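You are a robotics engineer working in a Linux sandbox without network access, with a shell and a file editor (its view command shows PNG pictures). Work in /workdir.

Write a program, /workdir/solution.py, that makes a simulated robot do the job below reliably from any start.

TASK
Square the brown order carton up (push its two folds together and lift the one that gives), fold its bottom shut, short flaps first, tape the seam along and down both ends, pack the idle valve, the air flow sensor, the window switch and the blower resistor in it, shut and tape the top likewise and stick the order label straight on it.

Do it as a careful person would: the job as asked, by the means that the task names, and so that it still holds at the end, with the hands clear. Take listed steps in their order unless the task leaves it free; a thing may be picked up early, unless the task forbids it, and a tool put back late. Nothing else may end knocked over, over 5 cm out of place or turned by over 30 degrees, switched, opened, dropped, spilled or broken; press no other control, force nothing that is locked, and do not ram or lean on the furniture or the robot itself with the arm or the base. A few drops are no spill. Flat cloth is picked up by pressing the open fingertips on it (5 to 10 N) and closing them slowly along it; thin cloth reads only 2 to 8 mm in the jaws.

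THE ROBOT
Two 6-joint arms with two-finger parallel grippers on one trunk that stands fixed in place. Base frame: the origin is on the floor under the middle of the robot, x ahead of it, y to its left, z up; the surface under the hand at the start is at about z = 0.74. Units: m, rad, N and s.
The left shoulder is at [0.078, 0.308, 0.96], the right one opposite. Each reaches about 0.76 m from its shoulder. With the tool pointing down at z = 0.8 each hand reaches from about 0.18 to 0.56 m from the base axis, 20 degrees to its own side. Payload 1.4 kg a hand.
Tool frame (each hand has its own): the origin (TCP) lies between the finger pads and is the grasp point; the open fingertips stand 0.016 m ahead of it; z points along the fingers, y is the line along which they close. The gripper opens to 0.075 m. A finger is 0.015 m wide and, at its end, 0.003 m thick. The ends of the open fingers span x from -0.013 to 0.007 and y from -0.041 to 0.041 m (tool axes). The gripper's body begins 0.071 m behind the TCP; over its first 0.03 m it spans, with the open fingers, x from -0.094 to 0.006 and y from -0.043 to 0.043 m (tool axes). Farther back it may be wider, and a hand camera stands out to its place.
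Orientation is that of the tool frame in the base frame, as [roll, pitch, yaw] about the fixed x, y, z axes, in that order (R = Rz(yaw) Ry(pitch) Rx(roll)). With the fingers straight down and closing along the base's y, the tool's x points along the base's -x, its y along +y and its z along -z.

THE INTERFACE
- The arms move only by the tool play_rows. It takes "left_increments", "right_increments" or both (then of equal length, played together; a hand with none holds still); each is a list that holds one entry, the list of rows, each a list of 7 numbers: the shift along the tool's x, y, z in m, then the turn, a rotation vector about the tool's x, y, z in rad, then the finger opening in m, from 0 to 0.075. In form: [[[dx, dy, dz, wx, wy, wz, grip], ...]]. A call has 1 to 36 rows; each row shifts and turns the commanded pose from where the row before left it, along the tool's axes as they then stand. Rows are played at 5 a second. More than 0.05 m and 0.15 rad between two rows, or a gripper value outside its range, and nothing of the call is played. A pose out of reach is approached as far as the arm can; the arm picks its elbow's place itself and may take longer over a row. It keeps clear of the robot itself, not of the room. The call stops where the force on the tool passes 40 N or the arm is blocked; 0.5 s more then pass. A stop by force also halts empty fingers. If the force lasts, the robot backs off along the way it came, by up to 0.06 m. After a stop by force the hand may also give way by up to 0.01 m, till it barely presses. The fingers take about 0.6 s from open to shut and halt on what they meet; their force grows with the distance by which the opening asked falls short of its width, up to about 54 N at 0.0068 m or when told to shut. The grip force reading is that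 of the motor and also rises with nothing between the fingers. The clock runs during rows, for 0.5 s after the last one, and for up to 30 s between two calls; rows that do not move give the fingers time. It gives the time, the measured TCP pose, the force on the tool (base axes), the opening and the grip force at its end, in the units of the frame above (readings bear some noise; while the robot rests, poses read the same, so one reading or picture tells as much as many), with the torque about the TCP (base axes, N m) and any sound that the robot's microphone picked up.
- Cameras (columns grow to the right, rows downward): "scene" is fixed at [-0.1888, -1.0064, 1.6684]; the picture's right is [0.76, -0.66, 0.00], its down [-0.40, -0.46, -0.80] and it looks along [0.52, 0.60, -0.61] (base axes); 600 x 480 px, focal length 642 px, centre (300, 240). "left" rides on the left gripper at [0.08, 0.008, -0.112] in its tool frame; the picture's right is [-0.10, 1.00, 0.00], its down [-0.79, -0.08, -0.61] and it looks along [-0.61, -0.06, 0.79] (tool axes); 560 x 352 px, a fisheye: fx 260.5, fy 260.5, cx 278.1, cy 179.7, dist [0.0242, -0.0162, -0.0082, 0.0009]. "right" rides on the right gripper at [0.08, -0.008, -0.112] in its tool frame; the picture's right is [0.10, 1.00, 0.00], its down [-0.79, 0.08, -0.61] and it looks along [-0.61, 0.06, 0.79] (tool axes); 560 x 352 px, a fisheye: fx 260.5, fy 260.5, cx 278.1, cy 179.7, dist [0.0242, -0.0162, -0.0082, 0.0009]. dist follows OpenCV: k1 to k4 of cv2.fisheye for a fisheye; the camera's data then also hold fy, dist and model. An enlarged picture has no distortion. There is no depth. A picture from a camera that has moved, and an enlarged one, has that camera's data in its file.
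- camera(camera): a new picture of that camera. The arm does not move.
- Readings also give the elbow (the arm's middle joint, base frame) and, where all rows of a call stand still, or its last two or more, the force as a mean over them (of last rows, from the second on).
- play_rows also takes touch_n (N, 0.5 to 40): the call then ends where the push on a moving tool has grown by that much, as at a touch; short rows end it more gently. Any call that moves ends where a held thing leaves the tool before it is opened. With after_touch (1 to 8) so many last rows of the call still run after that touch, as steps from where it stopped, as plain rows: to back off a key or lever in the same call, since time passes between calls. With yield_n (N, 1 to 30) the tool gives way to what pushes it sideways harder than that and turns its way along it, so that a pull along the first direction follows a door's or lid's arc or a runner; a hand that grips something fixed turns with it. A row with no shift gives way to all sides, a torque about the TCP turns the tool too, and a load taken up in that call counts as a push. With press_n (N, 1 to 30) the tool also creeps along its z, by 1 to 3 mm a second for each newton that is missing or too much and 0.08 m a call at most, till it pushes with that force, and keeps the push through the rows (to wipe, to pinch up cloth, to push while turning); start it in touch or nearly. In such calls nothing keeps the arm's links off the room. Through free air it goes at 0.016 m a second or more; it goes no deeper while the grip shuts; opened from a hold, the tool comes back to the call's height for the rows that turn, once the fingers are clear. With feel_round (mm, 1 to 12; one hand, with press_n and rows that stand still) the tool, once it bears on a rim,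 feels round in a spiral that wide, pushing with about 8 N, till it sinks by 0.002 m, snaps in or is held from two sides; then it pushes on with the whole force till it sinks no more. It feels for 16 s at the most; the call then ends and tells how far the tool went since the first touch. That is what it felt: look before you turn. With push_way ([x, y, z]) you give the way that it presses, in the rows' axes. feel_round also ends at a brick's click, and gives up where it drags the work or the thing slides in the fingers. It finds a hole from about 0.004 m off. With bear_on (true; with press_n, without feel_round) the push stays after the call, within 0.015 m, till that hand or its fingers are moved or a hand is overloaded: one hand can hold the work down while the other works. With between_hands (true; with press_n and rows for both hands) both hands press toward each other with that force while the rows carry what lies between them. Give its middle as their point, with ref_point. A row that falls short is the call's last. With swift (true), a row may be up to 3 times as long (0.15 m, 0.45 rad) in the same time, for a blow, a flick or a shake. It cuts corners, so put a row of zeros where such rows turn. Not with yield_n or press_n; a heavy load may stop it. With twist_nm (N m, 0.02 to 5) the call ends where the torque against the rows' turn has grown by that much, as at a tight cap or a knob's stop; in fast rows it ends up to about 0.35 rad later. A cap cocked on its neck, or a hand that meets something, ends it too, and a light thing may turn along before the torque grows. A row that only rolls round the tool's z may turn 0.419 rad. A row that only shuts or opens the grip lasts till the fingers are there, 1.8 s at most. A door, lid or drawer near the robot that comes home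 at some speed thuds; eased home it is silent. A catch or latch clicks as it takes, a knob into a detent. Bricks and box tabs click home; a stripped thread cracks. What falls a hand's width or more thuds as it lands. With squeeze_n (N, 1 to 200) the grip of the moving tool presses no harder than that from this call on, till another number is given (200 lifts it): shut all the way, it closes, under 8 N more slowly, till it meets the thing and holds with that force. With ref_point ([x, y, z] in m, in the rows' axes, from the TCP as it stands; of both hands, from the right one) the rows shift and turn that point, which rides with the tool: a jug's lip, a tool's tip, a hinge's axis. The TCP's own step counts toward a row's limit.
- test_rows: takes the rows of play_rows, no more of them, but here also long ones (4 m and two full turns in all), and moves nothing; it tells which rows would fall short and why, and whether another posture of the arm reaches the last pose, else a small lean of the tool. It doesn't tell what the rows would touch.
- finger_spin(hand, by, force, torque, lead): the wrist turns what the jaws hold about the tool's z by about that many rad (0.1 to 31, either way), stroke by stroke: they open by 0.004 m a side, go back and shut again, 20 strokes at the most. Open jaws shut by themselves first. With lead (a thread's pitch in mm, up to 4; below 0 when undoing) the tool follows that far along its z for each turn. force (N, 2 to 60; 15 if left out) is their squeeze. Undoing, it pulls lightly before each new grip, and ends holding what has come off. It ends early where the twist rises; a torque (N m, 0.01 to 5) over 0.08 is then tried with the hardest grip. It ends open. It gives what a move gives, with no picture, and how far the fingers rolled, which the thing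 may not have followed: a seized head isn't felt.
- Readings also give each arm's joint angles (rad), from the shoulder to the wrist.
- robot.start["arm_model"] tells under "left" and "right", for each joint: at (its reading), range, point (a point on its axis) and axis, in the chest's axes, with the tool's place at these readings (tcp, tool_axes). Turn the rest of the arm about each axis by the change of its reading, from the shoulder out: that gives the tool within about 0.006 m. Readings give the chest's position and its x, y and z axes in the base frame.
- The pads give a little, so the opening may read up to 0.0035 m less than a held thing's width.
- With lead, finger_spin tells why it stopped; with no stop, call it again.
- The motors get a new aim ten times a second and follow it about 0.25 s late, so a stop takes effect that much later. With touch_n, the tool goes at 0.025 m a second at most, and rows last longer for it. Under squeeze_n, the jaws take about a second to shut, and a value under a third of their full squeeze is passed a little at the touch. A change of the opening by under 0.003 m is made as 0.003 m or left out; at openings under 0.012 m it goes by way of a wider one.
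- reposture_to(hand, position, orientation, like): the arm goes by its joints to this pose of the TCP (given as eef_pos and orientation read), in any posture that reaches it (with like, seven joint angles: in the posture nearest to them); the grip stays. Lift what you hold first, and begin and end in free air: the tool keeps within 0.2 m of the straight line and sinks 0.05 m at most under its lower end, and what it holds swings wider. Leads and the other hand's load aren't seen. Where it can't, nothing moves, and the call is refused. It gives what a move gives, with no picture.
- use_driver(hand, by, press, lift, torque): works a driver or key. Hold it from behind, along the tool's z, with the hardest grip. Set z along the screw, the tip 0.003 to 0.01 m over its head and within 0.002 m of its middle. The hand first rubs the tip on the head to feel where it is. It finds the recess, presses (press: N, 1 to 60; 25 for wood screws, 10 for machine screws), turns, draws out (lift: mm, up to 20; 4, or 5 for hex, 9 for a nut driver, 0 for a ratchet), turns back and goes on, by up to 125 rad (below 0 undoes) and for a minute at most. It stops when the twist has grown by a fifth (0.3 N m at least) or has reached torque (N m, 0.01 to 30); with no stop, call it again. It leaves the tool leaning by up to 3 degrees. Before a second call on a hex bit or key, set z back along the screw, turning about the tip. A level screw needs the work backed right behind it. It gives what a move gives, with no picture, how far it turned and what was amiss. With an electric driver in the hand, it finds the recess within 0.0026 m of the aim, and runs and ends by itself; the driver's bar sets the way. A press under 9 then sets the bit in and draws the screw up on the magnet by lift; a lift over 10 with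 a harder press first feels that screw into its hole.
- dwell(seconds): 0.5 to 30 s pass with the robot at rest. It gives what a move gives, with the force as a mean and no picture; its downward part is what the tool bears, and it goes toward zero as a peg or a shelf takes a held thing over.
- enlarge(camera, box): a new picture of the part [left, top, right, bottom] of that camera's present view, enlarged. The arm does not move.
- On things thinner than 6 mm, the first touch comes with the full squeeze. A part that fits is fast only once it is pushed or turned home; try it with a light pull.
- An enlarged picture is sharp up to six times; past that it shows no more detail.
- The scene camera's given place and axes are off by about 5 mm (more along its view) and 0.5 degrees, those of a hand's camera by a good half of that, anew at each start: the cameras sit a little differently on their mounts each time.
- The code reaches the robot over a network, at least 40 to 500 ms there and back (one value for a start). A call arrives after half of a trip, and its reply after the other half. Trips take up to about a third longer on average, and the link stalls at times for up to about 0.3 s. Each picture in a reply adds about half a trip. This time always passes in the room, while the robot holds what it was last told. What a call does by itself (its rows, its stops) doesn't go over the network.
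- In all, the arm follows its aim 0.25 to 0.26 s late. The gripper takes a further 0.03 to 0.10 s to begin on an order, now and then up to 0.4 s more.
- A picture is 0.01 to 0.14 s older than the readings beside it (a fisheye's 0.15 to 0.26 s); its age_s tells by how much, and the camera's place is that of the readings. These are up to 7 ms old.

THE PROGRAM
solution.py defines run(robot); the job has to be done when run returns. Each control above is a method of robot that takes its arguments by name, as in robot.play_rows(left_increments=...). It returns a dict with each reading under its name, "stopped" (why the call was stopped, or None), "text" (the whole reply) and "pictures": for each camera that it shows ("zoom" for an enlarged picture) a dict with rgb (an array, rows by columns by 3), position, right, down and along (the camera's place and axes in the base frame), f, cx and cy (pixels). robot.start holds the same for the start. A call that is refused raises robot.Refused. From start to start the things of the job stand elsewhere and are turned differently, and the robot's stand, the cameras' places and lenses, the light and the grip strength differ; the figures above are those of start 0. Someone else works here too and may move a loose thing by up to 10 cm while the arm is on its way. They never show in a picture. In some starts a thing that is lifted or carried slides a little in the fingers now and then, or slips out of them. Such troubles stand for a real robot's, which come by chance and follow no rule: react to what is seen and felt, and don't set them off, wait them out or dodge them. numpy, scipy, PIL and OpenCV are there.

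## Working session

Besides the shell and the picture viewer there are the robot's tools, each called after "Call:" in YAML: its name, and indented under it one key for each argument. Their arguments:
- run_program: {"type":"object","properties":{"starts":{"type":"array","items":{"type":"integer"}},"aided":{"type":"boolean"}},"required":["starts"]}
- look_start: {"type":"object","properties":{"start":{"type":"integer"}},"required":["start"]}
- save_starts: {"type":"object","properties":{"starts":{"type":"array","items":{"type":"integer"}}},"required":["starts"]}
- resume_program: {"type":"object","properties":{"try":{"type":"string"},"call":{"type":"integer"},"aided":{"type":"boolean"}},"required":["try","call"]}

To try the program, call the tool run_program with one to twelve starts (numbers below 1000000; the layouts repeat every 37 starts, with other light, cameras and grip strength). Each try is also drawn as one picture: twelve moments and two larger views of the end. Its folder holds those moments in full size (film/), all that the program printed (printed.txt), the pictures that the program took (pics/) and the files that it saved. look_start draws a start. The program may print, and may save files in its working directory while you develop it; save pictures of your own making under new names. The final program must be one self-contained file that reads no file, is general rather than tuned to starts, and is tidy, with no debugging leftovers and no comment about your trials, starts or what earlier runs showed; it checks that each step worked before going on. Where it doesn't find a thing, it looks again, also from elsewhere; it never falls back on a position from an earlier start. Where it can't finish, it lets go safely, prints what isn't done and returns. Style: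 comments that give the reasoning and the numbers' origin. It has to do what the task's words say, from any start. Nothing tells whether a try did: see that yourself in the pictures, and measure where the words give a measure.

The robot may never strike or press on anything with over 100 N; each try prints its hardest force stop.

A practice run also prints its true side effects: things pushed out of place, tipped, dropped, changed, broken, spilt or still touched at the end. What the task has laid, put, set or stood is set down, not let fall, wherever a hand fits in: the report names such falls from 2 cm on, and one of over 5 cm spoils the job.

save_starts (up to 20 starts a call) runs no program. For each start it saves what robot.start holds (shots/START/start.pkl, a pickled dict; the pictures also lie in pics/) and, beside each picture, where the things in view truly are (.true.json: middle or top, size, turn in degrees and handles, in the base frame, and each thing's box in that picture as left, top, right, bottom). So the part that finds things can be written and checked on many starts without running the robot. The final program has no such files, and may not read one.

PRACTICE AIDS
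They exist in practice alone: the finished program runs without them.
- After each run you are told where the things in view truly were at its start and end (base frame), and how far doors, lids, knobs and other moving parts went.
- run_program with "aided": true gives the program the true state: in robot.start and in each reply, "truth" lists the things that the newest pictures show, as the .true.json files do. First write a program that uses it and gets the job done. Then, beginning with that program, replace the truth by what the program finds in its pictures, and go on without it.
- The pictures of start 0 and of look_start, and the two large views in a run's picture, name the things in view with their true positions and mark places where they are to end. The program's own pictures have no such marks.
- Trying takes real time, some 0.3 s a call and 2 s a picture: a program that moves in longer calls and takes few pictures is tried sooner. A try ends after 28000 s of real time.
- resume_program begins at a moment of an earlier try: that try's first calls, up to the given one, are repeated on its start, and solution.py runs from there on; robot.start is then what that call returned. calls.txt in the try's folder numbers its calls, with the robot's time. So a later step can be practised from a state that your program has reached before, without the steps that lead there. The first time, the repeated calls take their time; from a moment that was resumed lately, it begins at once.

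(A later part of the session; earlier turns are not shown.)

```bash
cd /workdir && cat dev/m_tape.py
```

```text
# ------------------------------------------------------------------ taping

ROLLING = 7.0                                 # N; the tape takes from about 4 N on
RIPS = 14                                     # one for each 0.025 of tape that takes: two on each end and ten along the seam


def gun_grip(slant, rolled=False, along=-0.052):
    """The tool in the gun's frame: on the handle, slant degrees to it, and if rolled with the camera towards the nose."""
    return pose((along, HANDLE_Y, -0.003), frame_zy(rot(Y, slant) @ X, -Y if rolled else Y))


def gun_at(along, height, lean):
    """The gun in the carton's frame, its roller over the seam, its handle leaning towards the near end."""
    R = frame_zx(-Y, rot(Y, -lean) @ -Z)
    return held_at((along, 0, height), R, ROLLER)


# Where the roller goes, as place along the seam, height over it and the handle's lean: up the far end,
# along the seam and down the near end. There the handle has to lean over, or the roll would meet the carton.
OFF_WALL, OFF_TOP = LONG / 2 + CARD + ROLLER_RADIUS, CARD / 2 + ROLLER_RADIUS
UP = [(OFF_WALL, -0.037, 0), (OFF_WALL, -0.01, 5)]
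ALONG = [(0.112, OFF_TOP, 15), (0.04, OFF_TOP, 20), (-0.02, OFF_TOP, 24), (-0.07, OFF_TOP, 32), (-0.109, OFF_TOP, 40)]
DOWN = [(-OFF_WALL, -0.014, 52), (-OFF_WALL, -0.034, 52)]
OUTERMOST = [(0.165, -0.037, 0), (0.138, 0.025, 12), (-0.15, 0.022, 52), (-0.137, -0.06, 52), (-0.142, -0.06, 27), (-0.17, -0.04, 32)]
CUT = (42, 36, 31, 27, 23)                    # as the handle is raised, the blade meets the tape at about 36 degrees
TAPING_GRIP = gun_grip(75, True)
PLAIN_GRIPS = np.array([gun_grip(slant, False, along) for along in (-0.052, -0.085, -0.12) for slant in (75, 90, 60, 45, 32)])


def gun_load(grip):
    return np.c_[at(inv(grip), GUN_BALLS[:, :3]), GUN_BALLS[:, 3]]


class Taping(Carrying):

    gun_slips = 0                             # how often it has not come up in the jaws

    def taping_costs(self, frames):
        """How hard the taping is with the carton in each frame. The left arm has to pass the gun on the
        seam's left, so the seam points about at its shoulder, and the right arm must not come round the far end."""
        frames = frames @ standing(0, -0.006, -3, 0)              # as the long flaps are pressed shut, it slides by about this
        left, right = (np.linalg.inv(frames) @ (*FOOT[side], 1) for side in SIDES)
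        costs = over(length(left[:, :2]) - 0.62, 0.06) + over(-left[:, 1], 0.06) + over(right[:, 0] + 0.1, 0.04)
        poses = frames[costs < 30, None] @ [gun_at(*station) @ TAPING_GRIP for station in UP + ALONG[::4] + DOWN + OUTERMOST]
        costs[costs < 30] += self.strain(RIGHT, poses, self.boxes("carton", "gun"), opening=0.022, alone=True, load=gun_load(TAPING_GRIP)[2:])[1].max(1)
        return np.minimum(costs, 30) + over(0.07 - self.room_round(frames, hull(self.carton.height)), 0.035)

    def working_costs(self, frames):
        """The same, if the carton drifts as it does while its flaps are folded: by some 0.02 and 6 degrees."""
        return np.mean([self.taping_costs(frames @ standing(0, y, yaw, 0)) for y, yaw in product((-0.015, 0.015), (-4, 8))], 0)

    def workplace(self):
        """Where the carton stands best, and the cost there."""
        places = self.places(range(-80, 1, 5))[0]
        places = places[np.argsort(self.taping_costs(places))[:300]]
        costs = self.working_costs(places) + 2 * remoteness(places, self.carton.frame)
        note(self, RIGHT, [places[costs.argmin()] @ gun_at(*UP[0]) @ TAPING_GRIP], [costs.min()])
        return places[costs.argmin()], costs.min()

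    def to_workplace(self, costs_of):
        for attempt in range(9):
            now = costs_of(self.carton.frame[None])[0] if self.carton.frame[2, 2] > 0.5 else np.inf
            print('  work cost %.1f' % now)
            if now < 1.2:
                return
            goal, best = self.workplace()
            if now < 1.2 * best + 0.8 + 0.3 * attempt or np.less(apart(self.carton.frame, goal), (0.008 + 0.001 * attempt, 0.06)).all():
                return
            self.move_towards(goal)
        raise Failed("the carton cannot be brought within reach")

    def fold_flaps(self):
        """Once one long flap is down, it holds both short ones."""
        for attempt in range(6):
            if self.carton.folded[RIGHT] >= 45:
                if self.fold_long_flap(LEFT):
                    return
                continue
            self.to_workplace(self.working_costs)
            if not all(map(self.fold_short_flap, ENDS)):
                self.report("a short flap is stuck")
                for edge in SIDES:
                    self.spread_flap(edge, 24 + 3 * attempt)
                continue
            self.squeeze_crease(FAR, 160, 4 + 5 * attempt)
            self.find_carton(far=90)
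            self.to_workplace(self.working_costs)
            save(self, 'short%d' % self.packed)
            if self.fold_long_flap(RIGHT):
                self.carton.folded[NEAR] = 85
        raise Failed("the long flaps do not fold")

    def look_for_gun(self):
        self.solids["gun"], views = gun_boxes(self.gun), []
        points = np.vstack(corners_of(self.solids["gun"]))
        self.make_room(RIGHT)
        for again in range(5):
            views.append(self.look_at(RIGHT, points, 0.3 + 0.05 * again, again))
            with suppress(Failed):
                if again:
                    return self.find_gun(views[-2:])
        raise Failed("the tape gun is not in sight")

    def grip_costs(self, places, grips):
        """For the gun lying in each place, how hard each grip is. The later ones lie farther from its balance and slip sooner."""
        poses = (places[:, None] @ grips).reshape(-1, 4, 4)
        costs = [self.strain(RIGHT, pose(z * Z) @ poses, self.boxes("gun"), touching=6, opening=0.06, alone=True)[1] for z in (0, 0.05)]
        return np.maximum(*costs).reshape(len(places), -1) + (0.07 + 0.15 * self.gun_slips ** 2) * np.arange(len(grips))

    def shift_gun(self, place):
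        costs = self.grip_costs(np.array([self.gun, place]), PLAIN_GRIPS).max(0)
        note(self, RIGHT, [self.gun @ PLAIN_GRIPS[costs.argmin()]], [costs.min()])
        self.take_gun(PLAIN_GRIPS[costs.argmin()])
        self.lay_gun(place)
        self.look_for_gun()

    def shifting_costs(self, places):
        """How hard it is to lay the gun in each place, with a grip that also suits it where it lies."""
        taking = self.grip_costs(self.gun[None], PLAIN_GRIPS)[0]
        best = np.argsort(taking)[:3]
        return np.maximum(self.grip_costs(places, PLAIN_GRIPS[best]), taking[best]).min(1)

    def lay_gun_ready(self):
        """For taping the hand has to hold the gun the other way round, which the wrist seldom allows where it lies.
        So it is first laid down turned, well clear of the carton. If its handle is out of reach, it is dragged nearer."""
        for _ in range(3):
            if self.shifting_costs(self.gun[None])[0] > 3.5:
                self.gun = self.draw_in(self.gun, self.solids["gun"], GUN_TOP, 14, lambda places: self.grip_costs(places, PLAIN_GRIPS).min(1))
                self.look_for_gun()
        places = all_standing(np.arange(0.27, 0.6, 0.03), np.arange(-0.78, -0.35, 0.03), range(0, 101, 10), self.gun[2, 3])
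        corners = at_each(places, np.vstack(corners_of(gun_boxes(pose()))))
        room = {name: np.min([box.distance(corners).min(1) for box in boxes], 0) for name, boxes in self.solids.items() if boxes and name != "gun"}
        costs = (self.grip_costs(places, TAPING_GRIP[None])[:, 0] + self.shifting_costs(places) + 2 * remoteness(places, self.gun)
                 + over(0.02 - within(self.outline, corners).min(1), 0.03) + over(0.17 - room["carton"], 0.06)
                 + over(0.05 - np.min([*room.values()], 0), 0.02))
        note(self, RIGHT, [places[costs.argmin()] @ TAPING_GRIP], [costs.min()])
        self.shift_gun(places[costs.argmin()])

    def clear_gun(self):
        """It is picked up early if it cramps the hand that lifts the fold."""
        if self.plan_opening(self.flat)[3] > 1.3 and min(box.distance(at(self.flat, FOLDS[1])) for box in gun_boxes(self.gun)) < 0.12:
            self.look_for_gun()
            self.lay_gun_ready()

    def return_gun(self):
        """It is laid as near to its old place as the arm reaches, and dragged the rest of the way."""
        inward = unit((FOOT[RIGHT] - self.gun_home[:3, 3]) * (1, 1, 0))
        places = pose(np.arange(0, 0.12, 0.015)[:, None] * inward) @ self.gun_home
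        self.look_for_gun()
        for attempt in range(5):
            distance, turn = apart(self.gun, self.gun_home)
            if distance < 0.02 + 0.005 * attempt and turn < 0.15 + 0.07 * attempt:
                return
            k = (self.shifting_costs(places) + 40 * remoteness(places, self.gun_home)).argmin()
            if k > 1 and distance < 0.015 * k + 0.02 and turn < 0.2:
                self.drag({RIGHT: np.linspace(at(self.gun, GUN_TOP), at(self.gun_home, GUN_TOP), 3)}, 14, self.boxes("gun"))
                self.gun = self.gun_home
                self.look_for_gun()
            else:
                self.shift_gun(places[k])
        self.report("the tape gun is not quite back in its place")

    def take_gun(self, grip):
        arm, T = self.arm[RIGHT], self.gun @ grip
        self.go(RIGHT, pose(0.05 * Z) @ T, 0.06)
        handle = Patch(self.look(RIGHT), "red", T[:3, 3], 0.15).under([at(self.gun, GUN_SHAPE[1])])
        print('  handle %.2f' % agreement(handle), np.abs(handle).sum())
        if agreement(handle) < -0.1:
            raise Missed("the tape gun has been moved")
        self.line({RIGHT: T}, pace=0.012)
        self.settle(RIGHT)
        self.grasp(RIGHT, (0.018, 0.026), 200)
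        self.gun_hold, into_tool = grip, inv(grip)
        arm.weight, arm.weight_at, arm.push_at = GUN_WEIGHT, at(into_tool, GUN_BALANCE), at(into_tool, ROLLER)
        arm.load = gun_load(grip)
        del self.solids["gun"]
        self.gun_slips += 1
        self.line({RIGHT: pose(0.03 * Z) @ T}, pace=0.012, rest=2)
        gun_error(self)
        if abs(arm.gap - arm.held) > 0.002:
            raise Missed("the tape gun has turned in the jaws")
        self.gun_slips -= 1

    def lay_gun(self, place):
        grip = inv(self.gun) @ self.arm[RIGHT].taken_at
        self.make_room(RIGHT)
        self.set_down(RIGHT, [pose(z * Z) @ place @ grip for z in (0.045, 0)])
        self.expect_gun(place)
        with suppress(Missed):                # far out the hand cannot rise as high
            self.line({RIGHT: pose(0.065 * Z) @ place @ grip})

    def rolling(self, station):
        return self.carton.frame @ gun_at(*station) @ self.gun_hold

    def find_gun_in_hand(self):
        """It may have slid between the jaws. The hand's camera shows the dark groove round the roll's hub."""
        self.wait(0.5)
        view = View(RIGHT, self.call("camera", camera=RIGHT)["pictures"][RIGHT])
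        view.frame = TAPING_GRIP @ self.eye[RIGHT][0]
        dark = cv2.GaussianBlur(cv2.morphologyEx(view.light, cv2.MORPH_BLACKHAT, np.ones((9, 9))), (0, 0), 1.5)
        slips = grid(range(-15, 25), np.arange(-1.5, 2, 0.5), range(-22, 16)) / 1000
        darkness = view.sample(dark, GROOVE + slips[:, None]).mean(1)
        print('  in hand %.2f' % darkness.max(), slips[darkness.argmax()] * 1000)
        DRY or cv2.imwrite('hand%04d.png' % NCALL[0], view.rgb[..., ::-1])
        if darkness.max() < 0.5:              # it is about 0.85 on the groove
            raise Missed("the tape gun has slid in the jaws")
        slip = slips[darkness.argmax()]
        slip[2] += 0.45 * (slip[2] + 0.006)   # sideways it turns rather than slides, and the roller lies farther out than the groove
        self.gun_hold = pose(-slip) @ TAPING_GRIP
        self.arm[RIGHT].push_at = at(inv(self.gun_hold), ROLLER)

    def holding_pose(self, options, opening, lift, stations, *also):
        boxes = self.boxes("carton") + self.carton.boxes(**SHUT)
        taken = swept(RIGHT, [self.carton.frame @ gun_at(*station) @ TAPING_GRIP for station in stations], gun_load(TAPING_GRIP))
        return self.beside(LEFT, options, lift, boxes, opening, np.vstack([taken, *also]))[0]

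    def hold_flaps(self):
        """The long flaps spring back to 45 degrees. The right hand lays its fingers across both edges and presses
        straight down, so that the carton stays put. Then the left takes over, with a finger on each flap."""
        along, skew, lean, turned = grid((-0.075, -0.06, -0.045), range(-20, 21, 10), range(-30, 61, 5), (1, -1)).T
        (ahead, aside), lean, opening = arm_plane(np.radians(skew)), np.radians(lean)[:, None], 0.055
        R = frame_zy(np.sin(lean) * ahead - np.cos(lean) * Z, turned[:, None] * aside)
        options, above = self.carton.frame @ held_at(along[:, None] * X + CARD / 2 * Z, R), pose((FLAP + 0.005) * Z)
        short = pose(0.018 * self.carton.frame[:3, 1])
        T = self.holding_pose(options, opening, FLAP, UP + ALONG[:2])
        across = short @ self.plan_stroke(RIGHT, LEFT, [79], True, 0.04, [inv(short) @ T])[0][0]
        T = self.holding_pose(options, opening, FLAP, UP + ALONG[:2], swept(RIGHT, [across, above @ across]))
        note(self, RIGHT, [across], [0])
        self.go_both({LEFT: above @ T, RIGHT: above @ across})
        self.settle(*SIDES, within=0.003)
        self.line({RIGHT: pose(0.045 * Z) @ across}, pace=0.012)
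        self.line({RIGHT: across}, pace=0.004, push={RIGHT: -12 * Z})
        trace(self, RIGHT, 'across')
        self.line({LEFT: pose(0.03 * Z) @ T}, pace=0.015, grip={LEFT: opening})
        self.line({LEFT: T}, pace=0.004, push={LEFT: -18 * Z})
        trace(self, LEFT, 'hold')
        self.line({RIGHT: pose(0.05 * Z) @ across}, pace=0.008, push={RIGHT: 0 * Z})
        trace(self, LEFT, 'alone')
        if self.arm[LEFT].lag[2] > 0.018:
            raise Missed("the long flaps do not shut")
        self.find_carton(**SHUT)

    def hold_beside(self):
        """The shut left hand on the left flap, near its wall."""
        spots = at(self.carton.frame, grid((-0.09, -0.055, -0.02), (0.055, 0.068), [CARD / 2]))
        options = np.concatenate([held_at(spot, attitudes(LEFT, spot, range(10, 61, 5), range(-60, 46, 15), range(-90, 91, 30))) for spot in spots])
        T = self.holding_pose(options, 0, 0.025, ALONG[1:] + DOWN + OUTERMOST[2:])
        self.line({LEFT: pose(0.03 * Z) @ self.arm[LEFT].aim}, pace=0.006, push={LEFT: 0 * Z})
        self.go(LEFT, pose(0.025 * Z) @ T, 0)
        self.line({LEFT: T}, pace=0.006)
        self.stay([LEFT], 5, push={LEFT: -16 * Z})

    def roller(self):
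        """Where it is, in the carton's frame."""
        return at(inv(self.carton.frame) @ self.arm[RIGHT].tool, self.arm[RIGHT].push_at)

    def press_roller(self, station, push):
        self.line({RIGHT: self.rolling(station)}, pace=0.005)
        self.stay([RIGHT], 4, push={RIGHT: self.carton.frame[:3, :3] @ push})
        gun_error(self, 1)

    def roll(self, *stations):
        """The drag bends the wrist aside, by about 0.006 for each newton. So the hand pushes back towards the seam."""
        for station in stations:
            back = np.clip(-self.roller()[1] / 0.006, -2, 2) * self.carton.frame[:3, 1]
            self.line({RIGHT: self.rolling(station)}, pace=0.005, push={RIGHT: self.arm[RIGHT].push + back})
            gun_error(self, 1)

    def swing(self, *stations):
        """Round a corner through the air, for the roller would jump off the edge."""
        self.line({RIGHT: self.rolling(stations[0])}, pace=0.003, push={RIGHT: 0 * Z})
        self.line({RIGHT: [*map(self.rolling, stations[1:])]}, pace=0.008)

    def check_strip(self, rips):
        if self.heard.count("rip") < rips or "snap" in self.heard:
            self.line({RIGHT: pose(0.06 * Z) @ self.arm[RIGHT].aim}, pace=0.005, push={RIGHT: 0 * Z})
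            raise Missed("the tape has not taken")

    def lay_strip(self):
        """The tape rips off its roll as it takes, and snaps when it is cut. Tells whether one whole strip was heard."""
        self.go(RIGHT, self.rolling(OUTERMOST[0]))
        self.find_gun_in_hand()
        self.line({RIGHT: self.rolling(OUTERMOST[0])})
        self.settle(RIGHT)
        self.heard = ""
        self.press_roller(UP[0], -6 * X)
        self.roll(UP[1])
        # The touch tells where the ends are; the joints give unseen by 0.005 under this push.
        self.carton.frame = self.carton.frame @ pose(np.clip(self.roller()[0] - OFF_WALL + 0.006, -0.015, 0.025) * X)
        self.swing((0.14, 0, 8), (0.138, 0.025, 12), (0.112, 0.028, 15))
        self.press_roller(ALONG[0], -ROLLING * Z)
        self.roll(ALONG[1])
        self.check_strip(3)
        self.hold_beside()
        self.roll(*ALONG[2:])
        self.check_strip(9)
        self.swing((-0.12, 0.025, 42), (-0.145, 0.022, 52), (-0.15, -0.014, 52))
        wanted = max(self.heard.count("rip") + 2, RIPS)
        self.press_roller(DOWN[0], 6 * X)
        self.roll(DOWN[1])
        depth = DOWN[-1][1]
        for _ in range(7):
            if self.heard.count("rip") < wanted and "snap" not in self.heard:
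                depth -= 0.006
                self.line({RIGHT: self.rolling((-OFF_WALL, depth, 52))}, rest=1)
        gun_error(self)
        for k, lean in enumerate(CUT):
            self.line({RIGHT: self.rolling((-OFF_WALL - 0.0015 * k, depth - 0.003 * (k + 1), lean))}, pace=0.006, rest=1)
            gun_error(self)
            if self.heard.endswith("snap"):
                break
        self.swing((-0.155, depth - 0.01, 32), (-0.17, -0.04, 32))
        self.line({LEFT: pose(0.04 * Z) @ self.arm[LEFT].aim}, pace=0.006, push={LEFT: 0 * Z})
        return max(strip.count("rip") for strip in self.heard.split("snap")) >= RIPS

    def tape_seam(self):
        """The tape only takes within half its width of the seam. After two failures the gun is also aimed a little aside."""
        for aside in (0, 0, 0.007, -0.007) * 3:
            self.to_workplace(self.taping_costs)
            self.look_for_gun()
            if self.grip_costs(self.gun[None], TAPING_GRIP[None])[0, 0] > 1.5:
                self.lay_gun_ready()
            whole = False; save(self, 'ready%d' % self.packed)
            try:
                self.hold_flaps()
                self.carton.frame = self.carton.frame @ pose(aside * Y)
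                self.take_gun(TAPING_GRIP)
                whole = self.lay_strip()
                self.lay_gun(self.gun)
            except Missed as trouble:
                self.report(trouble); print('MISSED', trouble)
                self.let_go()
                self.look_for_gun()
            sprung = Carton(self.carton.frame, self.carton.height, self.carton.shear, {**SHUT, LEFT: 45, RIGHT: 45})
            if self.find_carton([sprung], **SHUT) > 0.3 and self.carton.folded == SHUT and whole:
                self.taped = True
                return
            self.report("the seam is not taped yet")
        raise Failed("the tape does not take")
```

```bash
cd /workdir && cat dev/m_plan.py
```

```text
# ------------------------------------------------------------------ choosing poses and ways

def grid(*values):
    return np.stack(np.meshgrid(*values, indexing="ij"), -1).reshape(-1, len(values)).astype(float)


def over(excess, tolerance):
    """A cost that is 0 without excess and 1 at the tolerance."""
    return (np.maximum(excess, 0) / tolerance) ** 2


def attitudes(side, point, leans=range(-30, 81, 10), swings=range(-45, 46, 15), rolls=range(-105, 106, 15)):
    """Tool orientations near a point: leaning away from the shoulder, swung to the side and rolled (degrees)."""
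    lean, swing, roll = grid(leans, swings, rolls).T
    q = np.stack([heading(point - FOOT[side]) + 0 * lean, 0 * lean, 0 * lean, 180 - lean, swing, roll], -1)
    return forward(side, np.radians(q))[:, :3, :3]


def rise(R, normal):
    """By how many degrees the shut fingers rise from a face that their tips touch."""
    return np.degrees(np.arcsin((unit(RIDGE_WAY) @ np.swapaxes(R, -1, -2) @ normal).min(-1)))


def slippery(R, normal):
    """A cost: fingertips that meet a face with their straight edge foremost slide on it."""
    return over(-R[:, :, 0] @ normal - 0.1, 0.25)


def poking(point, R, normal):
    """Tool poses that put the foremost corner of the shut fingertips on a point of a face."""
    corners = RIDGE_START @ np.swapaxes(R, 1, 2)
    return pose(point - corners[np.arange(len(R)), (corners @ normal).argmin(1)], R)


def swept(side, way, *load):
    """The balls (x, y, z, radius) that an arm fills on its way."""
    centres, radii = body_balls(side, inverse(side, np.array(way))[0], 0.022, *load)
    return np.c_[centres.reshape(-1, 3), np.tile(radii, len(way))]


def crowding(side, q, opening, taken):
    """A cost for postures that come near such balls. The robot keeps its arms some 0.03 apart."""
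    centres, radii = body_balls(side, q, opening)
    free = (cdist(centres.reshape(-1, 3), taken[:, :3]) - taken[:, 3]).min(1).reshape(len(q), -1) - radii
    return (np.maximum(0.04 - free.min(1), 0) / 0.025) ** 3


def other(side):
    return LEFT if side == RIGHT else RIGHT


class Planner(Arms):
    """Arms that know what stands round them."""

    def __init__(self, robot):
        super().__init__(robot)
        self.table = 0.74
        self.solids = {"trunk": TRUNK}

    def boxes(self, *without):
        """All solids but these, given by name or as boxes."""
        return [box for name, boxes in self.solids.items() for box in boxes if name not in without and box not in without]

    def gaps(self, side, q, boxes, opening=None, alone=False, load=None):
        """The centre of each ball of the arm and how clear it is of the table, the boxes and the other arm."""
        arm, mate = self.arm[side], self.arm[other(side)]
        load = arm.load if load is None else load
        centres, radii = body_balls(side, q, arm.grip if opening is None else opening, load)
        free = centres[..., 2] - self.table
        for box in boxes:
            free = np.minimum(free, box.distance(centres))
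        # The hand and its load may also meet their own upper arm, whose balls come last.
        riding = len(FINGER) * 2 + len(PALM) + len(load)
        own = length(centres[..., :riding, None, :] - centres[..., None, -4:, :]) - radii[-4:]
        free[..., :riding] = np.minimum(free[..., :riding], own.min(-1))
        if not alone:
            balls, sizes = body_balls(mate.side, mate.q, mate.grip, mate.load)
            free = np.minimum(free, (cdist(centres.reshape(-1, 3), balls) - sizes).min(-1).reshape(free.shape))
        return centres, free - radii

    def strain(self, side, poses, boxes, touching=2, **how):
        """Joint angles, and a cost that passes 1 as a joint nears its limit or a ball, but the first few, a box."""
        q, room = inverse(side, poses)
        cost = over(0.2 - room, 0.12) + 100 * (room < 0)
        near = room > -0.1
        free = self.gaps(side, q[near], boxes, **how)[1][:, touching:]
        cost[near] += ((np.maximum(0.025 - free, 0) / 0.018) ** 3).max(-1)
        return q, cost

    def choose(self, side, steps, boxes=None, liking=None, **how):
        """One pose from each step's options, so that the whole way is easy, clear and smooth. Gives its worst cost too."""
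        total = before = None
        trail = []
        for k, options in enumerate(steps):
            q, cost = self.strain(side, options, boxes[k] if boxes else self.boxes(), **how)
            cost = cost + (liking[k] if liking else 0)
            keep = np.argsort(cost)[:400]
            q, cost = q[keep], cost[keep]
            onward = np.zeros((len(q), 1)) if k == 0 else total + 3 * cdist(q, before, "sqeuclidean")
            trail.append((options[keep], cost, onward.argmin(1)))
            total, before = cost + onward.min(1), q
        way, worst, index = [], 0, total.argmin()
        for options, cost, came_from in trail[::-1]:
            way, worst, index = [options[index]] + way, max(worst, cost[index]), came_from[index]
        return way, worst

    def easiest(self, side, options, moves, boxes, liking=0, **how):
        """The option that is best at its worst when it is carried through these moves, and that cost."""
        costs = np.zeros(len(options))
        for k, move in enumerate(moves):
            hopeful = np.argsort(costs + liking)[:600 if k else None]
            costs[np.setdiff1d(np.arange(len(costs)), hopeful)] = np.inf
            costs[hopeful] = np.maximum(costs[hopeful], self.strain(side, move @ options[hopeful], boxes, **how)[1])
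        return options[(costs + liking).argmin()], (costs + liking).min()

    def beside(self, side, options, lift, boxes, opening, taken):
        """The easiest of these poses, reached from that high above, that keeps off the balls taken by the other arm, and its cost."""
        q, cost = self.strain(side, options, boxes, touching=4, opening=opening, alone=True)
        cost += self.strain(side, pose(lift * Z) @ options, boxes, touching=4, opening=opening, alone=True)[1]
        good = np.argsort(cost)[:2500]
        cost = cost[good] + crowding(side, q[good], opening, taken) + (1 + options[good, 2, 2])
        return options[good[cost.argmin()]], cost.min()

    def route(self, side, goal, opening):
        """A clear joint path: the shortest way through a cloud of postures, checked link by link."""
        arm, boxes = self.arm[side], self.boxes()
        ends = np.array([arm.q, goal])
        opening = max(opening, arm.grip)
        end_centres, end_free = self.gaps(side, ends, boxes, opening)

        def link(a, b, step):
            return np.linspace(a, b, 2 + int(np.abs((b - a) * SWEEP).max() / step))

        def clear(a, b, margin):
            # The ends may lie close to something, so the margin opens like a funnel from them.
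            centres, free = self.gaps(side, link(a, b, 0.008), boxes, opening)
            funnel = (end_free[:, None] + 0.2 * length(centres - end_centres[:, None])).min(0)
            return (free > np.minimum(margin, funnel - 0.004)).all()

        random = np.random.default_rng(0)
        tools = forward(side, ends)[random.integers(2, size=150)]
        away = random.uniform((-0.1, -0.1, 0), (0.06, 0.1, 0.25), (150, 3)) - 0.05 * tools[:, :3, 2]
        backed, room = inverse(side, pose(away * random.uniform(0.2, 1, (150, 1))) @ tools)
        loose = ends[0] + random.uniform(size=(150, 1)) * (goal - ends[0]) + random.normal(0, 0.35, (150, 6))
        raised = [q - (0, shoulder, 0, 0, 0, 0) for q in np.linspace(*ends, 5) for shoulder in (0.2, 0.4, 0.6, 0.8)]
        # A long way over something is found sooner among few postures.
        clouds = [np.vstack([backed[room > 0.03][:count], np.clip(more, LOW + 0.1, HIGH - 0.1)]) for count, more in ((150, loose), (12, raised))]
        for margin, cloud in product((0.03, 0.015, 0.005), clouds):
            nodes = np.array([*ends, *(q for q in cloud if clear(q, q, margin))]) if not clear(*ends, margin) else ends
            lengths = cdist(nodes * SWEEP, nodes * SWEEP) + 0.02
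            for _ in range(300):
                before = dijkstra(lengths, indices=0, return_predecessors=True)[1]
                if before[1] < 0:
                    break
                chain = [1]
                while chain[0]:
                    chain.insert(0, before[chain[0]])
                links = list(zip(chain, chain[1:]))
                blocked = [pair for pair in links if not clear(*nodes[list(pair)], margin)]
                if not blocked:
                    return [q for pair in links for q in [*link(*nodes[list(pair)], 0.03)[1:], nodes[pair[1]]]]
                for pair in blocked:
                    lengths[pair] = 0
        raise Missed("the %s arm finds no clear way" % side)

    def go(self, side, T, opening=None):
        """Through free air to a pose. The jaws shut only half way there, or they could catch again what they have let go."""
        arm = self.arm[side]
        opening = arm.grip if opening is None else opening
        goal, room = inverse(side, T)
        if room < -0.05:
            raise Missed("the %s arm cannot reach" % side)
        path = self.route(side, np.clip(goal, LOW, HIGH), opening)
        openings = np.where(np.arange(len(path) + 1) < len(path) / 2, max(opening, arm.grip), opening)
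        self.play({side: path}, push={side: 0 * Z}, grip={side: openings})
        if apart(arm.tool, T)[0] > 0.05:
            arm.slacken()
            self.command_afresh(arm)
            raise Missed("the %s arm is blocked on its way" % side)

    def go_both(self, poses):
        """With shut jaws. The arm whose goal is the clearer of the other arm goes first."""
        room = {side: self.gaps(side, inverse(side, T)[0], [], 0)[1][6:].min() for side, T in poses.items()}
        first = max(room, key=room.get)
        if room[first] < 0.02:
            self.make_room(first)
        for side in (first, other(first)):
            self.go(side, poses[side], 0)

    def park(self, side):
        """Drawn in and turned outward, high above the table."""
        T = forward(side, np.radians([-5 if side == LEFT else -35, -15, 85, 75, 0, 0]))
        if apart(T, self.arm[side].aim)[0] > 0.01:
            self.go(side, T)

    def make_room(self, side):
        self.park(other(side))

    def set_down(self, side, way, short=np.inf):
        """Down along these poses, open just enough unless the hand stays that far short, and back."""
        arm = self.arm[side]
        self.go(side, way[0])
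        self.settle(side, within=0.003)
        self.line({side: way[1:]}, pace=0.008)
        trace(self, side, 'down %.4f' % arm.gap)
        if arm.tool[2, 3] > way[-1][2, 3] + short:
            self.line({side: way[-2::-1]}, pace=0.014)
            raise Missed("something is in the way")
        arm.empty()
        self.stay([side])
        self.set_grip(side, max(arm.gap, 0.04) + 0.016)
        self.line({side: way[-2::-1]}, pace=0.014)

    def let_go(self):
        """After a mishap: stop pushing, draw the hands up, put back what they still hold, and park them."""
        for side, arm in self.arm.items():
            if not (arm.holding and len(arm.load)):
                arm.empty()
                with suppress(Failed):
                    self.set_grip(side, arm.gap + 0.02 if arm.gap > 0.001 else 0, push={side: 0 * Z})
            with suppress(Failed):
                for _ in range(4):            # till no finger can be hooked under a flap
                    self.line({side: pose(0.03 * Z - 0.02 * arm.aim[:3, 2]) @ arm.aim}, pace=0.008, push={side: 0 * Z})
                    if self.gaps(side, arm.q, self.solids.get("carton", []), alone=True)[1].min() > 0.03:
                        break
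        for side in SIDES + SIDES:            # the first may have to wait for the second
            with suppress(Failed):
                if self.arm[side].holding:
                    self.set_down(side, [pose(z * Z) @ self.arm[side].taken_at for z in (0.05, 0)])
                self.arm[side].empty()
                self.park(side)
```

```bash
cd /workdir && cat dev/m_arm.py dev/m_job.py && python3 tmp/ta.py | tail -90
```

```text
# ------------------------------------------------------------------ moving the soft arms
# Each joint is a spring with dry friction. Both figures come from the lag of the
# joint readings behind the command, set against the force and torque readings.

STIFFNESS = np.array([76, 76, 76, 9.6, 9.4, 10])
# Beyond the motors, unseen by the readings, a joint has some play and sags for each metre of the
# hand's lever. These two come from matching the hand cameras' pictures over many postures.
PLAY = np.radians([0.16, 0.03, 0, 0, 0.09, 0.09])
SAG, HAND_BALANCE = np.radians([0, 1.0, 1.2, 3.2, 6.0, 0]), np.array([-0.04, 0, -0.13])


def friction_lag(q):
    return np.radians([0.38, max(0.3, 1.0 + 0.9 * np.sin(q[1])), 1.05, 0.9, 0.8, 0.67])


class Arm:
    """Where one arm is meant to be, and the command that gets it there."""

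    def __init__(self, side, readings):
        self.side, self.readings = side, readings
        self.offset = np.zeros(6)             # how far each joint truly lies from its reading
        self.mount = pose()                   # and the camera from its given place
        self.sliding = np.zeros(6)            # the way each joint last went, -1 to 1
        self.grip = float(np.clip(self.gap, 0, OPEN))
        self.slacken()
        self.empty()

    def slacken(self):
        self.q, self.sent, self.push = self.joints, self.reading, np.zeros(3)
        self.trim = np.zeros(6)               # what the spring model leaves unexplained

    def empty(self):
        self.held, self.taken_at = 0.0, None  # the width of what it holds, and the pose in which it took that
        self.load = np.zeros((0, 4))          # balls (x, y, z, radius) round it
        self.weight, self.weight_at, self.push_at = 0.0, TIP, TIP

    @property
    def reading(self):
        turn = Rotation.from_euler("xyz", self.readings[self.side + "_orientation"])
        return pose(self.readings[self.side + "_eef_pos"], turn.as_matrix())

    def unread(self, q):
        return self.offset - PLAY * self.sliding - SAG * lever(self.side, q, HAND_BALANCE)[:, 2]

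    @property
    def joints(self):
        q = inverse(self.side, self.reading)[0]
        return q + self.unread(q)

    @property
    def tool(self):
        return forward(self.side, self.joints)

    @property
    def tip(self):
        return at(self.tool, TIP)

    @property
    def aim(self):
        return forward(self.side, self.q)

    @property
    def lag(self):
        """From where the fingertips are meant to be to where they are."""
        return self.tip - at(self.aim, TIP)

    @property
    def gap(self):
        return self.readings[self.side + "_finger_gap"]

    @property
    def holding(self):
        return 0 < self.held < 3 * self.gap

    def command(self, q, push):
        """The pose to send so that friction, load and push leave the joints at q."""
        self.sliding = np.clip(self.sliding + (q - self.q) / np.radians(0.25), -1, 1)
        self.q, self.push = q, push
        torque = lever(self.side, q, self.push_at) @ push + lever(self.side, q, self.weight_at) @ (self.weight * Z)
        ahead = q - self.unread(q) + friction_lag(q) * self.sliding + self.trim + torque / STIFFNESS
        return forward(self.side, np.clip(ahead, LOW + [0, 0, 0.3, 0.005, 0.005, 0.005], HIGH - 0.005))

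    def row_to(self, T, opening):
        step, self.sent = inv(self.sent) @ T, T
        return [float(value) for value in (*step[:3, 3], *turn_of(step[:3, :3]), opening)]


class Arms:
    """Plays joint paths and straight lines on one arm or both."""

    def __init__(self, robot):
        self.robot = robot
        self.readings = dict(robot.start)
        self.arm = {side: Arm(side, self.readings) for side in SIDES}
        self.moving, self.heard = False, ""

    def call(self, control, **arguments):
        reply = getattr(self.robot, control)(**arguments)
        self.readings.update(reply)
        self.moving = control == "play_rows"
        self.heard += "".join(line for line in reply["text"].splitlines() if line.startswith("heard"))
        return reply

    def command_afresh(self, arm):
        """Rows count from the robot's command, which it replaces by the measured pose when a call is stopped or
        ends out of reach. This gives the command outright, or if that is refused, the measured pose."""
        for _ in range(2):
            turn = Rotation.from_matrix(arm.sent[:3, :3]).as_euler("xyz")
            with suppress(self.robot.Refused):
                if not self.call("reposture_to", hand=arm.side, position=arm.sent[:3, 3].tolist(), orientation=turn.tolist(),
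                                 like=list(self.readings[arm.side + "_joint angles"]))["stopped"]:
                    return
                for stopped in self.arm.values():
                    stopped.sent = stopped.reading
            arm.sent = arm.reading

    def play(self, paths, push=None, grip=None, **options):
        """paths: joint angles by side, one per row. push: the force to exert at the end. grip: the opening, or several from start to end."""
        count, steps = max(map(len, paths.values())), []
        arms = [self.arm[side] for side in paths]
        for arm, path in zip(arms, paths.values()):
            openings = np.ravel((grip or {}).get(arm.side, arm.grip)).clip(0, OPEN)
            openings = np.interp(range(1, count + 1), np.linspace(0, count, len(openings)), openings)
            forces = np.linspace(arm.push, (push or {}).get(arm.side, arm.push), count + 1)[1:]
            steps.append([(arm.command(path[min(k, len(path) - 1)], forces[k]), openings[k]) for k in range(count)])
            arm.grip = float(openings[-1])
        steps, done = list(zip(*steps)), 0
        while done < count:
            rows, begun = [], []
            while done < count and len(rows) < 36:
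                # A row may span 0.05 m and 0.15 rad at most.
                pieces = int(1 + np.max([np.divide(apart(arm.sent, T), (0.048, 0.145)) for arm, (T, _) in zip(arms, steps[done])]))
                rows.append([arm.row_to(between(arm.sent, T, 1 / pieces), opening) for arm, (T, opening) in zip(arms, steps[done])])
                begun.append(done + 1)
                done += pieces == 1
            reply = self.call("play_rows", **{side + "_increments": [list(own)] for side, own in zip(paths, zip(*rows))}, **options)
            brushed = re.search(r"in row (\d+).*left the tool", reply["stopped"] or "")
            if brushed and not any(arm.held for arm in self.arm.values()):        # a flap has touched both open fingers in passing
                done = begun[int(brushed[1]) - 1]
                for arm in self.arm.values():
                    arm.sent = arm.reading if arm in arms else arm.sent
                    self.command_afresh(arm)
            elif reply["stopped"]:
                for arm in self.arm.values():
                    arm.slacken()
                    self.command_afresh(arm)
                raise Missed(reply["stopped"])
            elif "out of reach" in reply["text"]:
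                for arm in arms:
                    arm.sent = arm.reading if "would meet" in reply["text"] else arm.sent
                    self.command_afresh(arm)
        if any(arm.held and not arm.holding for arm in arms):
            raise Missed("a thing has slipped out of the jaws")

    def line(self, ways, pace=0.025, rest=0, **options):
        """Straight lines through the poses given by side, at pace metres a row."""
        ways = {side: way if isinstance(way, list) else [way] for side, way in ways.items()}
        paths = {side: [] for side in ways}
        now = {side: self.arm[side].aim for side in ways}
        for k in range(max(map(len, ways.values()))):
            goal = {side: way[min(k, len(way) - 1)] for side, way in ways.items()}
            count = int(1 + np.max([np.divide(apart(now[side], goal[side]), (pace, 4 * pace)) for side in ways]))
            for side in ways:
                for i in range(1, count + 1):
                    q, room = inverse(side, between(now[side], goal[side], i / count))
                    if room < -0.1:
                        raise Missed("the %s arm cannot reach" % side)
                    paths[side].append(np.clip(q, LOW, HIGH))
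            now = goal
        self.play({side: path + path[-1:] * rest for side, path in paths.items()}, **options)

    def stay(self, sides, rows=2, **options):
        self.play({side: [self.arm[side].q] * rows for side in sides}, **options)

    def set_grip(self, side, opening, rows=4, **options):
        self.stay([side], rows, grip={side: opening}, **options)

    def grasp(self, side, widths, squeeze):
        """Shut the jaws on a thing whose width lies between these two."""
        arm = self.arm[side]
        self.set_grip(side, 0, 7, squeeze_n=squeeze)
        gap = arm.gap
        if not widths[0] < gap < widths[1]:
            TRACE and box_true(self)
            self.set_grip(side, OPEN)
            raise Missed("the %s jaws have not got the thing (gap %.4f m)" % (side, gap))
        arm.held, arm.taken_at = gap, arm.aim

    def settle(self, *sides, within=0.0015):
        """In free air: trim the command until the joints read what they should."""
        for _ in range(3):
            off = [arm for arm in map(self.arm.get, sides) if length(at(arm.tool, arm.push_at) - at(arm.aim, arm.push_at)) > within]
            if not off:
                return
            for arm in off:
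                short = arm.q - arm.joints
                wrong = np.abs(short) > np.radians(0.12)
                onward = wrong & (short * arm.sliding > 0.8 * np.abs(short))
                arm.trim = np.clip(arm.trim + short * np.where(onward, 1.0, 0.5 * wrong), -0.06, 0.06)
                arm.sliding = np.where(wrong, np.sign(short), arm.sliding)
            self.stay([arm.side for arm in off])

    def wait(self, seconds):
        self.call("dwell", seconds=seconds)

    def report(self, news):
        print("%5.0f s: %s" % (self.readings["clock"], news))

# ------------------------------------------------------------------ the job

class Job(Labelling):

    def steps(self):
        return [("finding the things", self.find_all),
                ("making room", self.clear_gun),
                ("squaring the carton up", self.square_up),
                ("standing it up", self.stand_up),
                ("folding the bottom", self.fold_flaps),
                ("taping the bottom", self.tape_seam),
                ("turning it over", self.turn_upright),
                ("packing the parts", self.pack),
                ("folding the top", self.fold_flaps),
                ("taping the top", self.tape_seam),
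                ("putting the tape gun back", self.return_gun),
                ("laying the label on", self.stick_label),
                ("pressing the label down", self.smooth_label)]

    def persist(self, step):
        """After a mishap: let go, look at the carton, and go on with the step from how things then stand."""
        for _ in range(6):
            try:
                return step()
            except Missed as trouble:
                self.report(trouble); print('MISSED', trouble)
                self.let_go()
                if self.gun is not None and "gun" not in self.solids:
                    self.look_for_gun()
                if self.carton:
                    self.find_carton()
        step()


def run(robot):
    job = Job(robot)
    steps = job.steps()
    try:
        while steps:
            job.persist(steps[0][1])
            job.report("done " + steps.pop(0)[0])
    except Exception as trouble:              # whatever has gone wrong, the hands still have to let go
        print("Stopped: %s. Not done: %s." % (trouble, ", ".join(name for name, _ in steps)))
    job.let_go()
105_start124 ready0 bad lat 24 err -31. -64.  38. bbf=46 fbf=48 lbf=92 rbf=87 lw=90   ['the long flaps do not shut'] []
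105_start125 ready0 OK lat -18 err  -7.  -3. -12. ftf=5 lw=88  17s [] ['0.73 [ 0.   0.5 -6. ]']
105_start125 ready4 OK lat -22 err -12.   0. -12. btf=90 ftf=90 ltf=90 rtf=90 lw=89  14s [] ['0.71 [  1.   1. -13.]']
105_start126 ready0 bad lat -9 err  0. -6. -1. ftf=5 lw=88  13s [] ['0.98 [3. 1. 1.]']
105_start127 ready4 bad lat 8 err  0. -1. -4. btf=90 ftf=90 ltf=90 rtf=90 lw=90  2s ['the tape has not taken'] ['0.79 [ 4.  0. -9.]']
105_start127 ready4_663 OK lat -17 err  0. -1. -4. btf=90 ftf=90 ltf=90 rtf=90 lw=90  15s [] ['0.90 [3. 0. 1.]']
105_start128 ready0 OK lat -20 err  0. -0. -7. ftf=3 lw=89  14s [] ['0.94 [  1.    0.5 -10. ]']
105_start129 ready0 OK lat -20 err  4.  1. -6. rbf=92 ftf=6 lw=88  15s [] ['0.70 [-1.  1. -5.]']
105_start130 ready4 bad lat -7 err -14.  13.  -6. btf=90 ftf=90 ltf=90 rtf=96 lw=89  13s1s [] ['0.88 [0. 1. 0.]']
105_start133 ready0 bad lat 0 err -7.  2. -5. bbf=80 fbf=80 ftf=-3 lw=91  2s ['the tape has not taken'] ['1.05 [ 1.  1. -7.]']
105_start134 ready0 OK lat -15 err -4.  1. -8. rbf=95 ftf=5 lw=90  14s [] ['0.92 [ -2.    1.5 -10. ]']
105_start135 ready0 bad lat 11 err -7. -2. -4. rbf=93 ftf=4 lw=88  12s [] ['0.85 [-3.  0.  0.]']
106_start125 ready0 bad lat -16 err  -7.  -4. -12. ftf=6 lw=88  12s [] ['0.65 [ 2.   0.5 -1. ]']
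106_start125 ready4 no hold ['stopped in row 8 (left hand): the force on the tool passed its limit at 43 N (the readings are from after the stop); the commanded pose is now the measured one']
106_start125 ready4_784 bad lat -18 err -13.  13. -12. btf=90 ftf=90 ltf=90 rtf=90 lw=89  12s1s [] ['0.86 [-2.   1.5 -3. ]']
106_start125 ready4_869 bad lat -1 err -15.  15. -13. btf=90 ftf=90 ltf=90 rtf=90 lw=89  13s ['the left arm is blocked on its way'] ['0.76 [ 2.  1. -1.]']
106_start131 ready4 bad lat -12 err -7.  7. -7. btf=90 ftf=90 ltf=90 rtf=91 lw=89  12s [] ['0.70 [  4.   1. -10.]']
106_start137 ready4 OK lat -18 err -11.   4.  -2. btf=90 ftf=90 ltf=90 rtf=93 lw=91  14s [] ['0.96 [-3.  0.  0.]']
106_start138 ready4 OK lat -18 err -3.  7. -5. btf=90 ftf=90 ltf=90 rtf=91 lw=90  14s [] ['0.82 [-1.  1. -9.]']
106_start142 ready0 bad lat -8 err -4. 11. -8. rbf=92 lw=89  5s ['the tape has not taken'] ['0.85 [  8.   -0.5 -14. ]']
106_start142 ready0_355 bad lat 12 err -13.  19.  -7. rbf=92 lw=88  2s ['the tape has not taken'] ['0.85 [  8.  -1. -13.]']
106_start142 ready0_426 bad lat 12 err -8. 12. -9. rbf=92 lw=88  1s ['the tape has not taken'] ['0.99 [ 4.  -0.5 -8. ]']
106_start142 ready4 bad lat -10 err -9. 11. -4. btf=90 ftf=90 ltf=90 rtf=90 lw=91   ['stopped in row 5 (right hand): the held thing'] []
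106_start143 ready0 OK lat -19 err  -3.  -0. -10. ftf=4 lw=88  15s [] ['0.79 [ 0.  1. -5.]']
106_start143 ready4 bad lat -18 err -10.  14. -11. btf=90 ftf=90 ltf=90 rtf=90 lw=89  12s [] ['0.83 [ 2.  1. -6.]']
106_start143 ready4_662 bad lat 1 err -11.  15. -10. btf=90 ftf=90 ltf=90 rtf=90 lw=89  13s1s ['the left arm is blocked on its way'] ['0.81 [ 2.   0.5 -5. ]']
106_start144 ready0 OK lat -17 err -1. -3. -6. rbf=93 lw=90  15s [] ['0.80 [ 1.  0. -2.]']
110_start125 ready4 OK lat -16 err -10.  10. -13. btf=90 ftf=89 ltf=90 rtf=90 lw=90  14s [] ['0.78 [0. 0. 0.]']
110_start143 ready0 OK lat -24 err  -7.  -4. -12. lw=89  14s [] ['0.77 [ 1.  1. -7.]']
110_start143 ready4 OK lat -20 err -12.  12. -10. btf=90 ftf=90 ltf=90 rtf=90 lw=89  14s [] ['0.84 [ 2.   1.5 -7. ]']
110_start146 ready0 OK lat -16 err -9.  5. -4. rbf=92 ftf=4 lw=90  14s [] ['0.77 [ 1.  -0.5 -2. ]']
110_start147 ready0 bad lat -18 err -3. -2. -6. ftf=3 lw=88   ['stopped in row 5 (right hand): the held thing'] []
110_start149 ready0 bad lat -6 err -11.   7.  -5. rbf=92 ftf=14 lw=89  12s [] ['0.82 [ 0.  1. -5.]']
110_start149 ready0_304 bad lat 4 err -13.  12.  -6. lw=89   ['stopped in row 6 (right hand): the held thing'] []
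110_start149 ready0_385 bad lat -0 err -13.   8. -10. ftf=6 lw=89  5s ['the tape has not taken'] ['0.71 [ 6.  1. -8.]']
110_start149 ready4 bad lat 2 err -16.  10. -30. btf=115 ftf=116 rtf=-40 lw=89  3s ['the tape has not taken'] ['0.87 [ 1.  1. -4.]']
110_start149 ready4_1133 bad lat 1 err -13.  11. -23. btf=129 ftf=126 rtf=-41 lw=89  3s ['the tape has not taken'] ['0.90 [1.  0.5 0. ]']
110_start149 ready4_1219 bad lat 2 err -11.  13. -32. btf=132 ftf=128 ltf=-9 rtf=-41 lw=89  5s1s ['the tape has not taken'] ['0.83 [ 0.   1.5 -5. ]']
110_start149 ready4_1305 bad lat -1 err -15.   9. -30. btf=133 ftf=128 ltf=-5 rtf=-41 lw=89  1s ['the tape has not taken'] ['0.85 [ 2.   0.5 -1. ]']
110_start149 ready4_1376 bad lat 1 err -22.  28. -39. btf=133 ftf=132 ltf=-6 rtf=-38 lw=89  4s ['the tape has not taken'] ['0.88 [ 0.  1. -3.]']
110_start149 ready4_1474 bad lat -1 err -16.  11. -27. btf=133 ftf=132 ltf=-3 rtf=-61 lw=89   ['stopped in row 4 (left hand): the force on th'] ['0.89 [1. 1. 1.]']
110_start149 ready4_1538 bad lat -1 err -16.  27. -42. btf=133 ftf=132 ltf=-3 rtf=-61 lw=89   ['the right arm cannot reach'] []
110_start149 ready4_1581 bad lat 1 err -11.  17. -32. btf=134 ftf=132 ltf=-3 rtf=-60 lw=89  7s ['the tape has not taken'] ['0.90 [ 0.  1. -3.]']
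110_start149 ready4_1678 bad lat 1 err -15.  13. -26. btf=135 ftf=132 ltf=-4 rtf=-81 lw=89  3s1s ['the tape has not taken'] ['0.86 [ 1.  1. -2.]']
110_start149 ready4_1788 bad lat -6 err -34.  39. -46. btf=136 ftf=134 ltf=-25 rtf=-81 lw=89  1s3s ['the tape has not taken'] ['0.82 [ 2.  1. -3.]']
110_start151 ready0 bad lat -7 err  4. -3. -3. rbf=92 ftf=9 lw=90  8s ['the tape has not taken'] ['0.86 [ 2.   0.5 -2. ]']
110_start151 ready4 bad lat -7 err -8. 11. -5. btf=90 ftf=90 ltf=90 rtf=91 lw=90  3s1s ['the tape has not taken'] ['0.93 [-3.   0.5  1. ]']
113_start154 ready0 bad lat -23 err -10.   2. -19. fbf=75 rbf=93 ftf=16 lw=90  2s ['the tape has not taken'] ['0.69 [ 2.   1.5 -3. ]']
113_start154 ready0_264 bad lat 2 err  -5.   7. -21. fbf=46 rbf=92 btf=7 ftf=9 lw=90  2s ['the tape has not taken'] ['0.71 [ 0.   1.5 -9. ]']
113_start154 ready0_347 bad lat -13 err -13.  22. -19. fbf=46 rbf=92 ftf=12 lw=88   ['the tape gun has slid in the jaws'] ['0.48 [ 11.    1.5 -13. ]']
113_start154 ready0_425 bad lat -19 err -17.  17. -20. fbf=81 rbf=92 ftf=15 lw=88  14s [] ['0.68 [ 1.   1.5 -4. ]']
113_start157 ready0 bad lat -4 err -8. 11. -7. btf=7 lw=89  13s [] ['0.89 [-1.  0. -5.]']
0 57 [-24. -18.  -8.   8.  24.] 0.6842105263157895
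4 46 [-22. -18.  -6.   2.   8.] 0.5869565217391305
```

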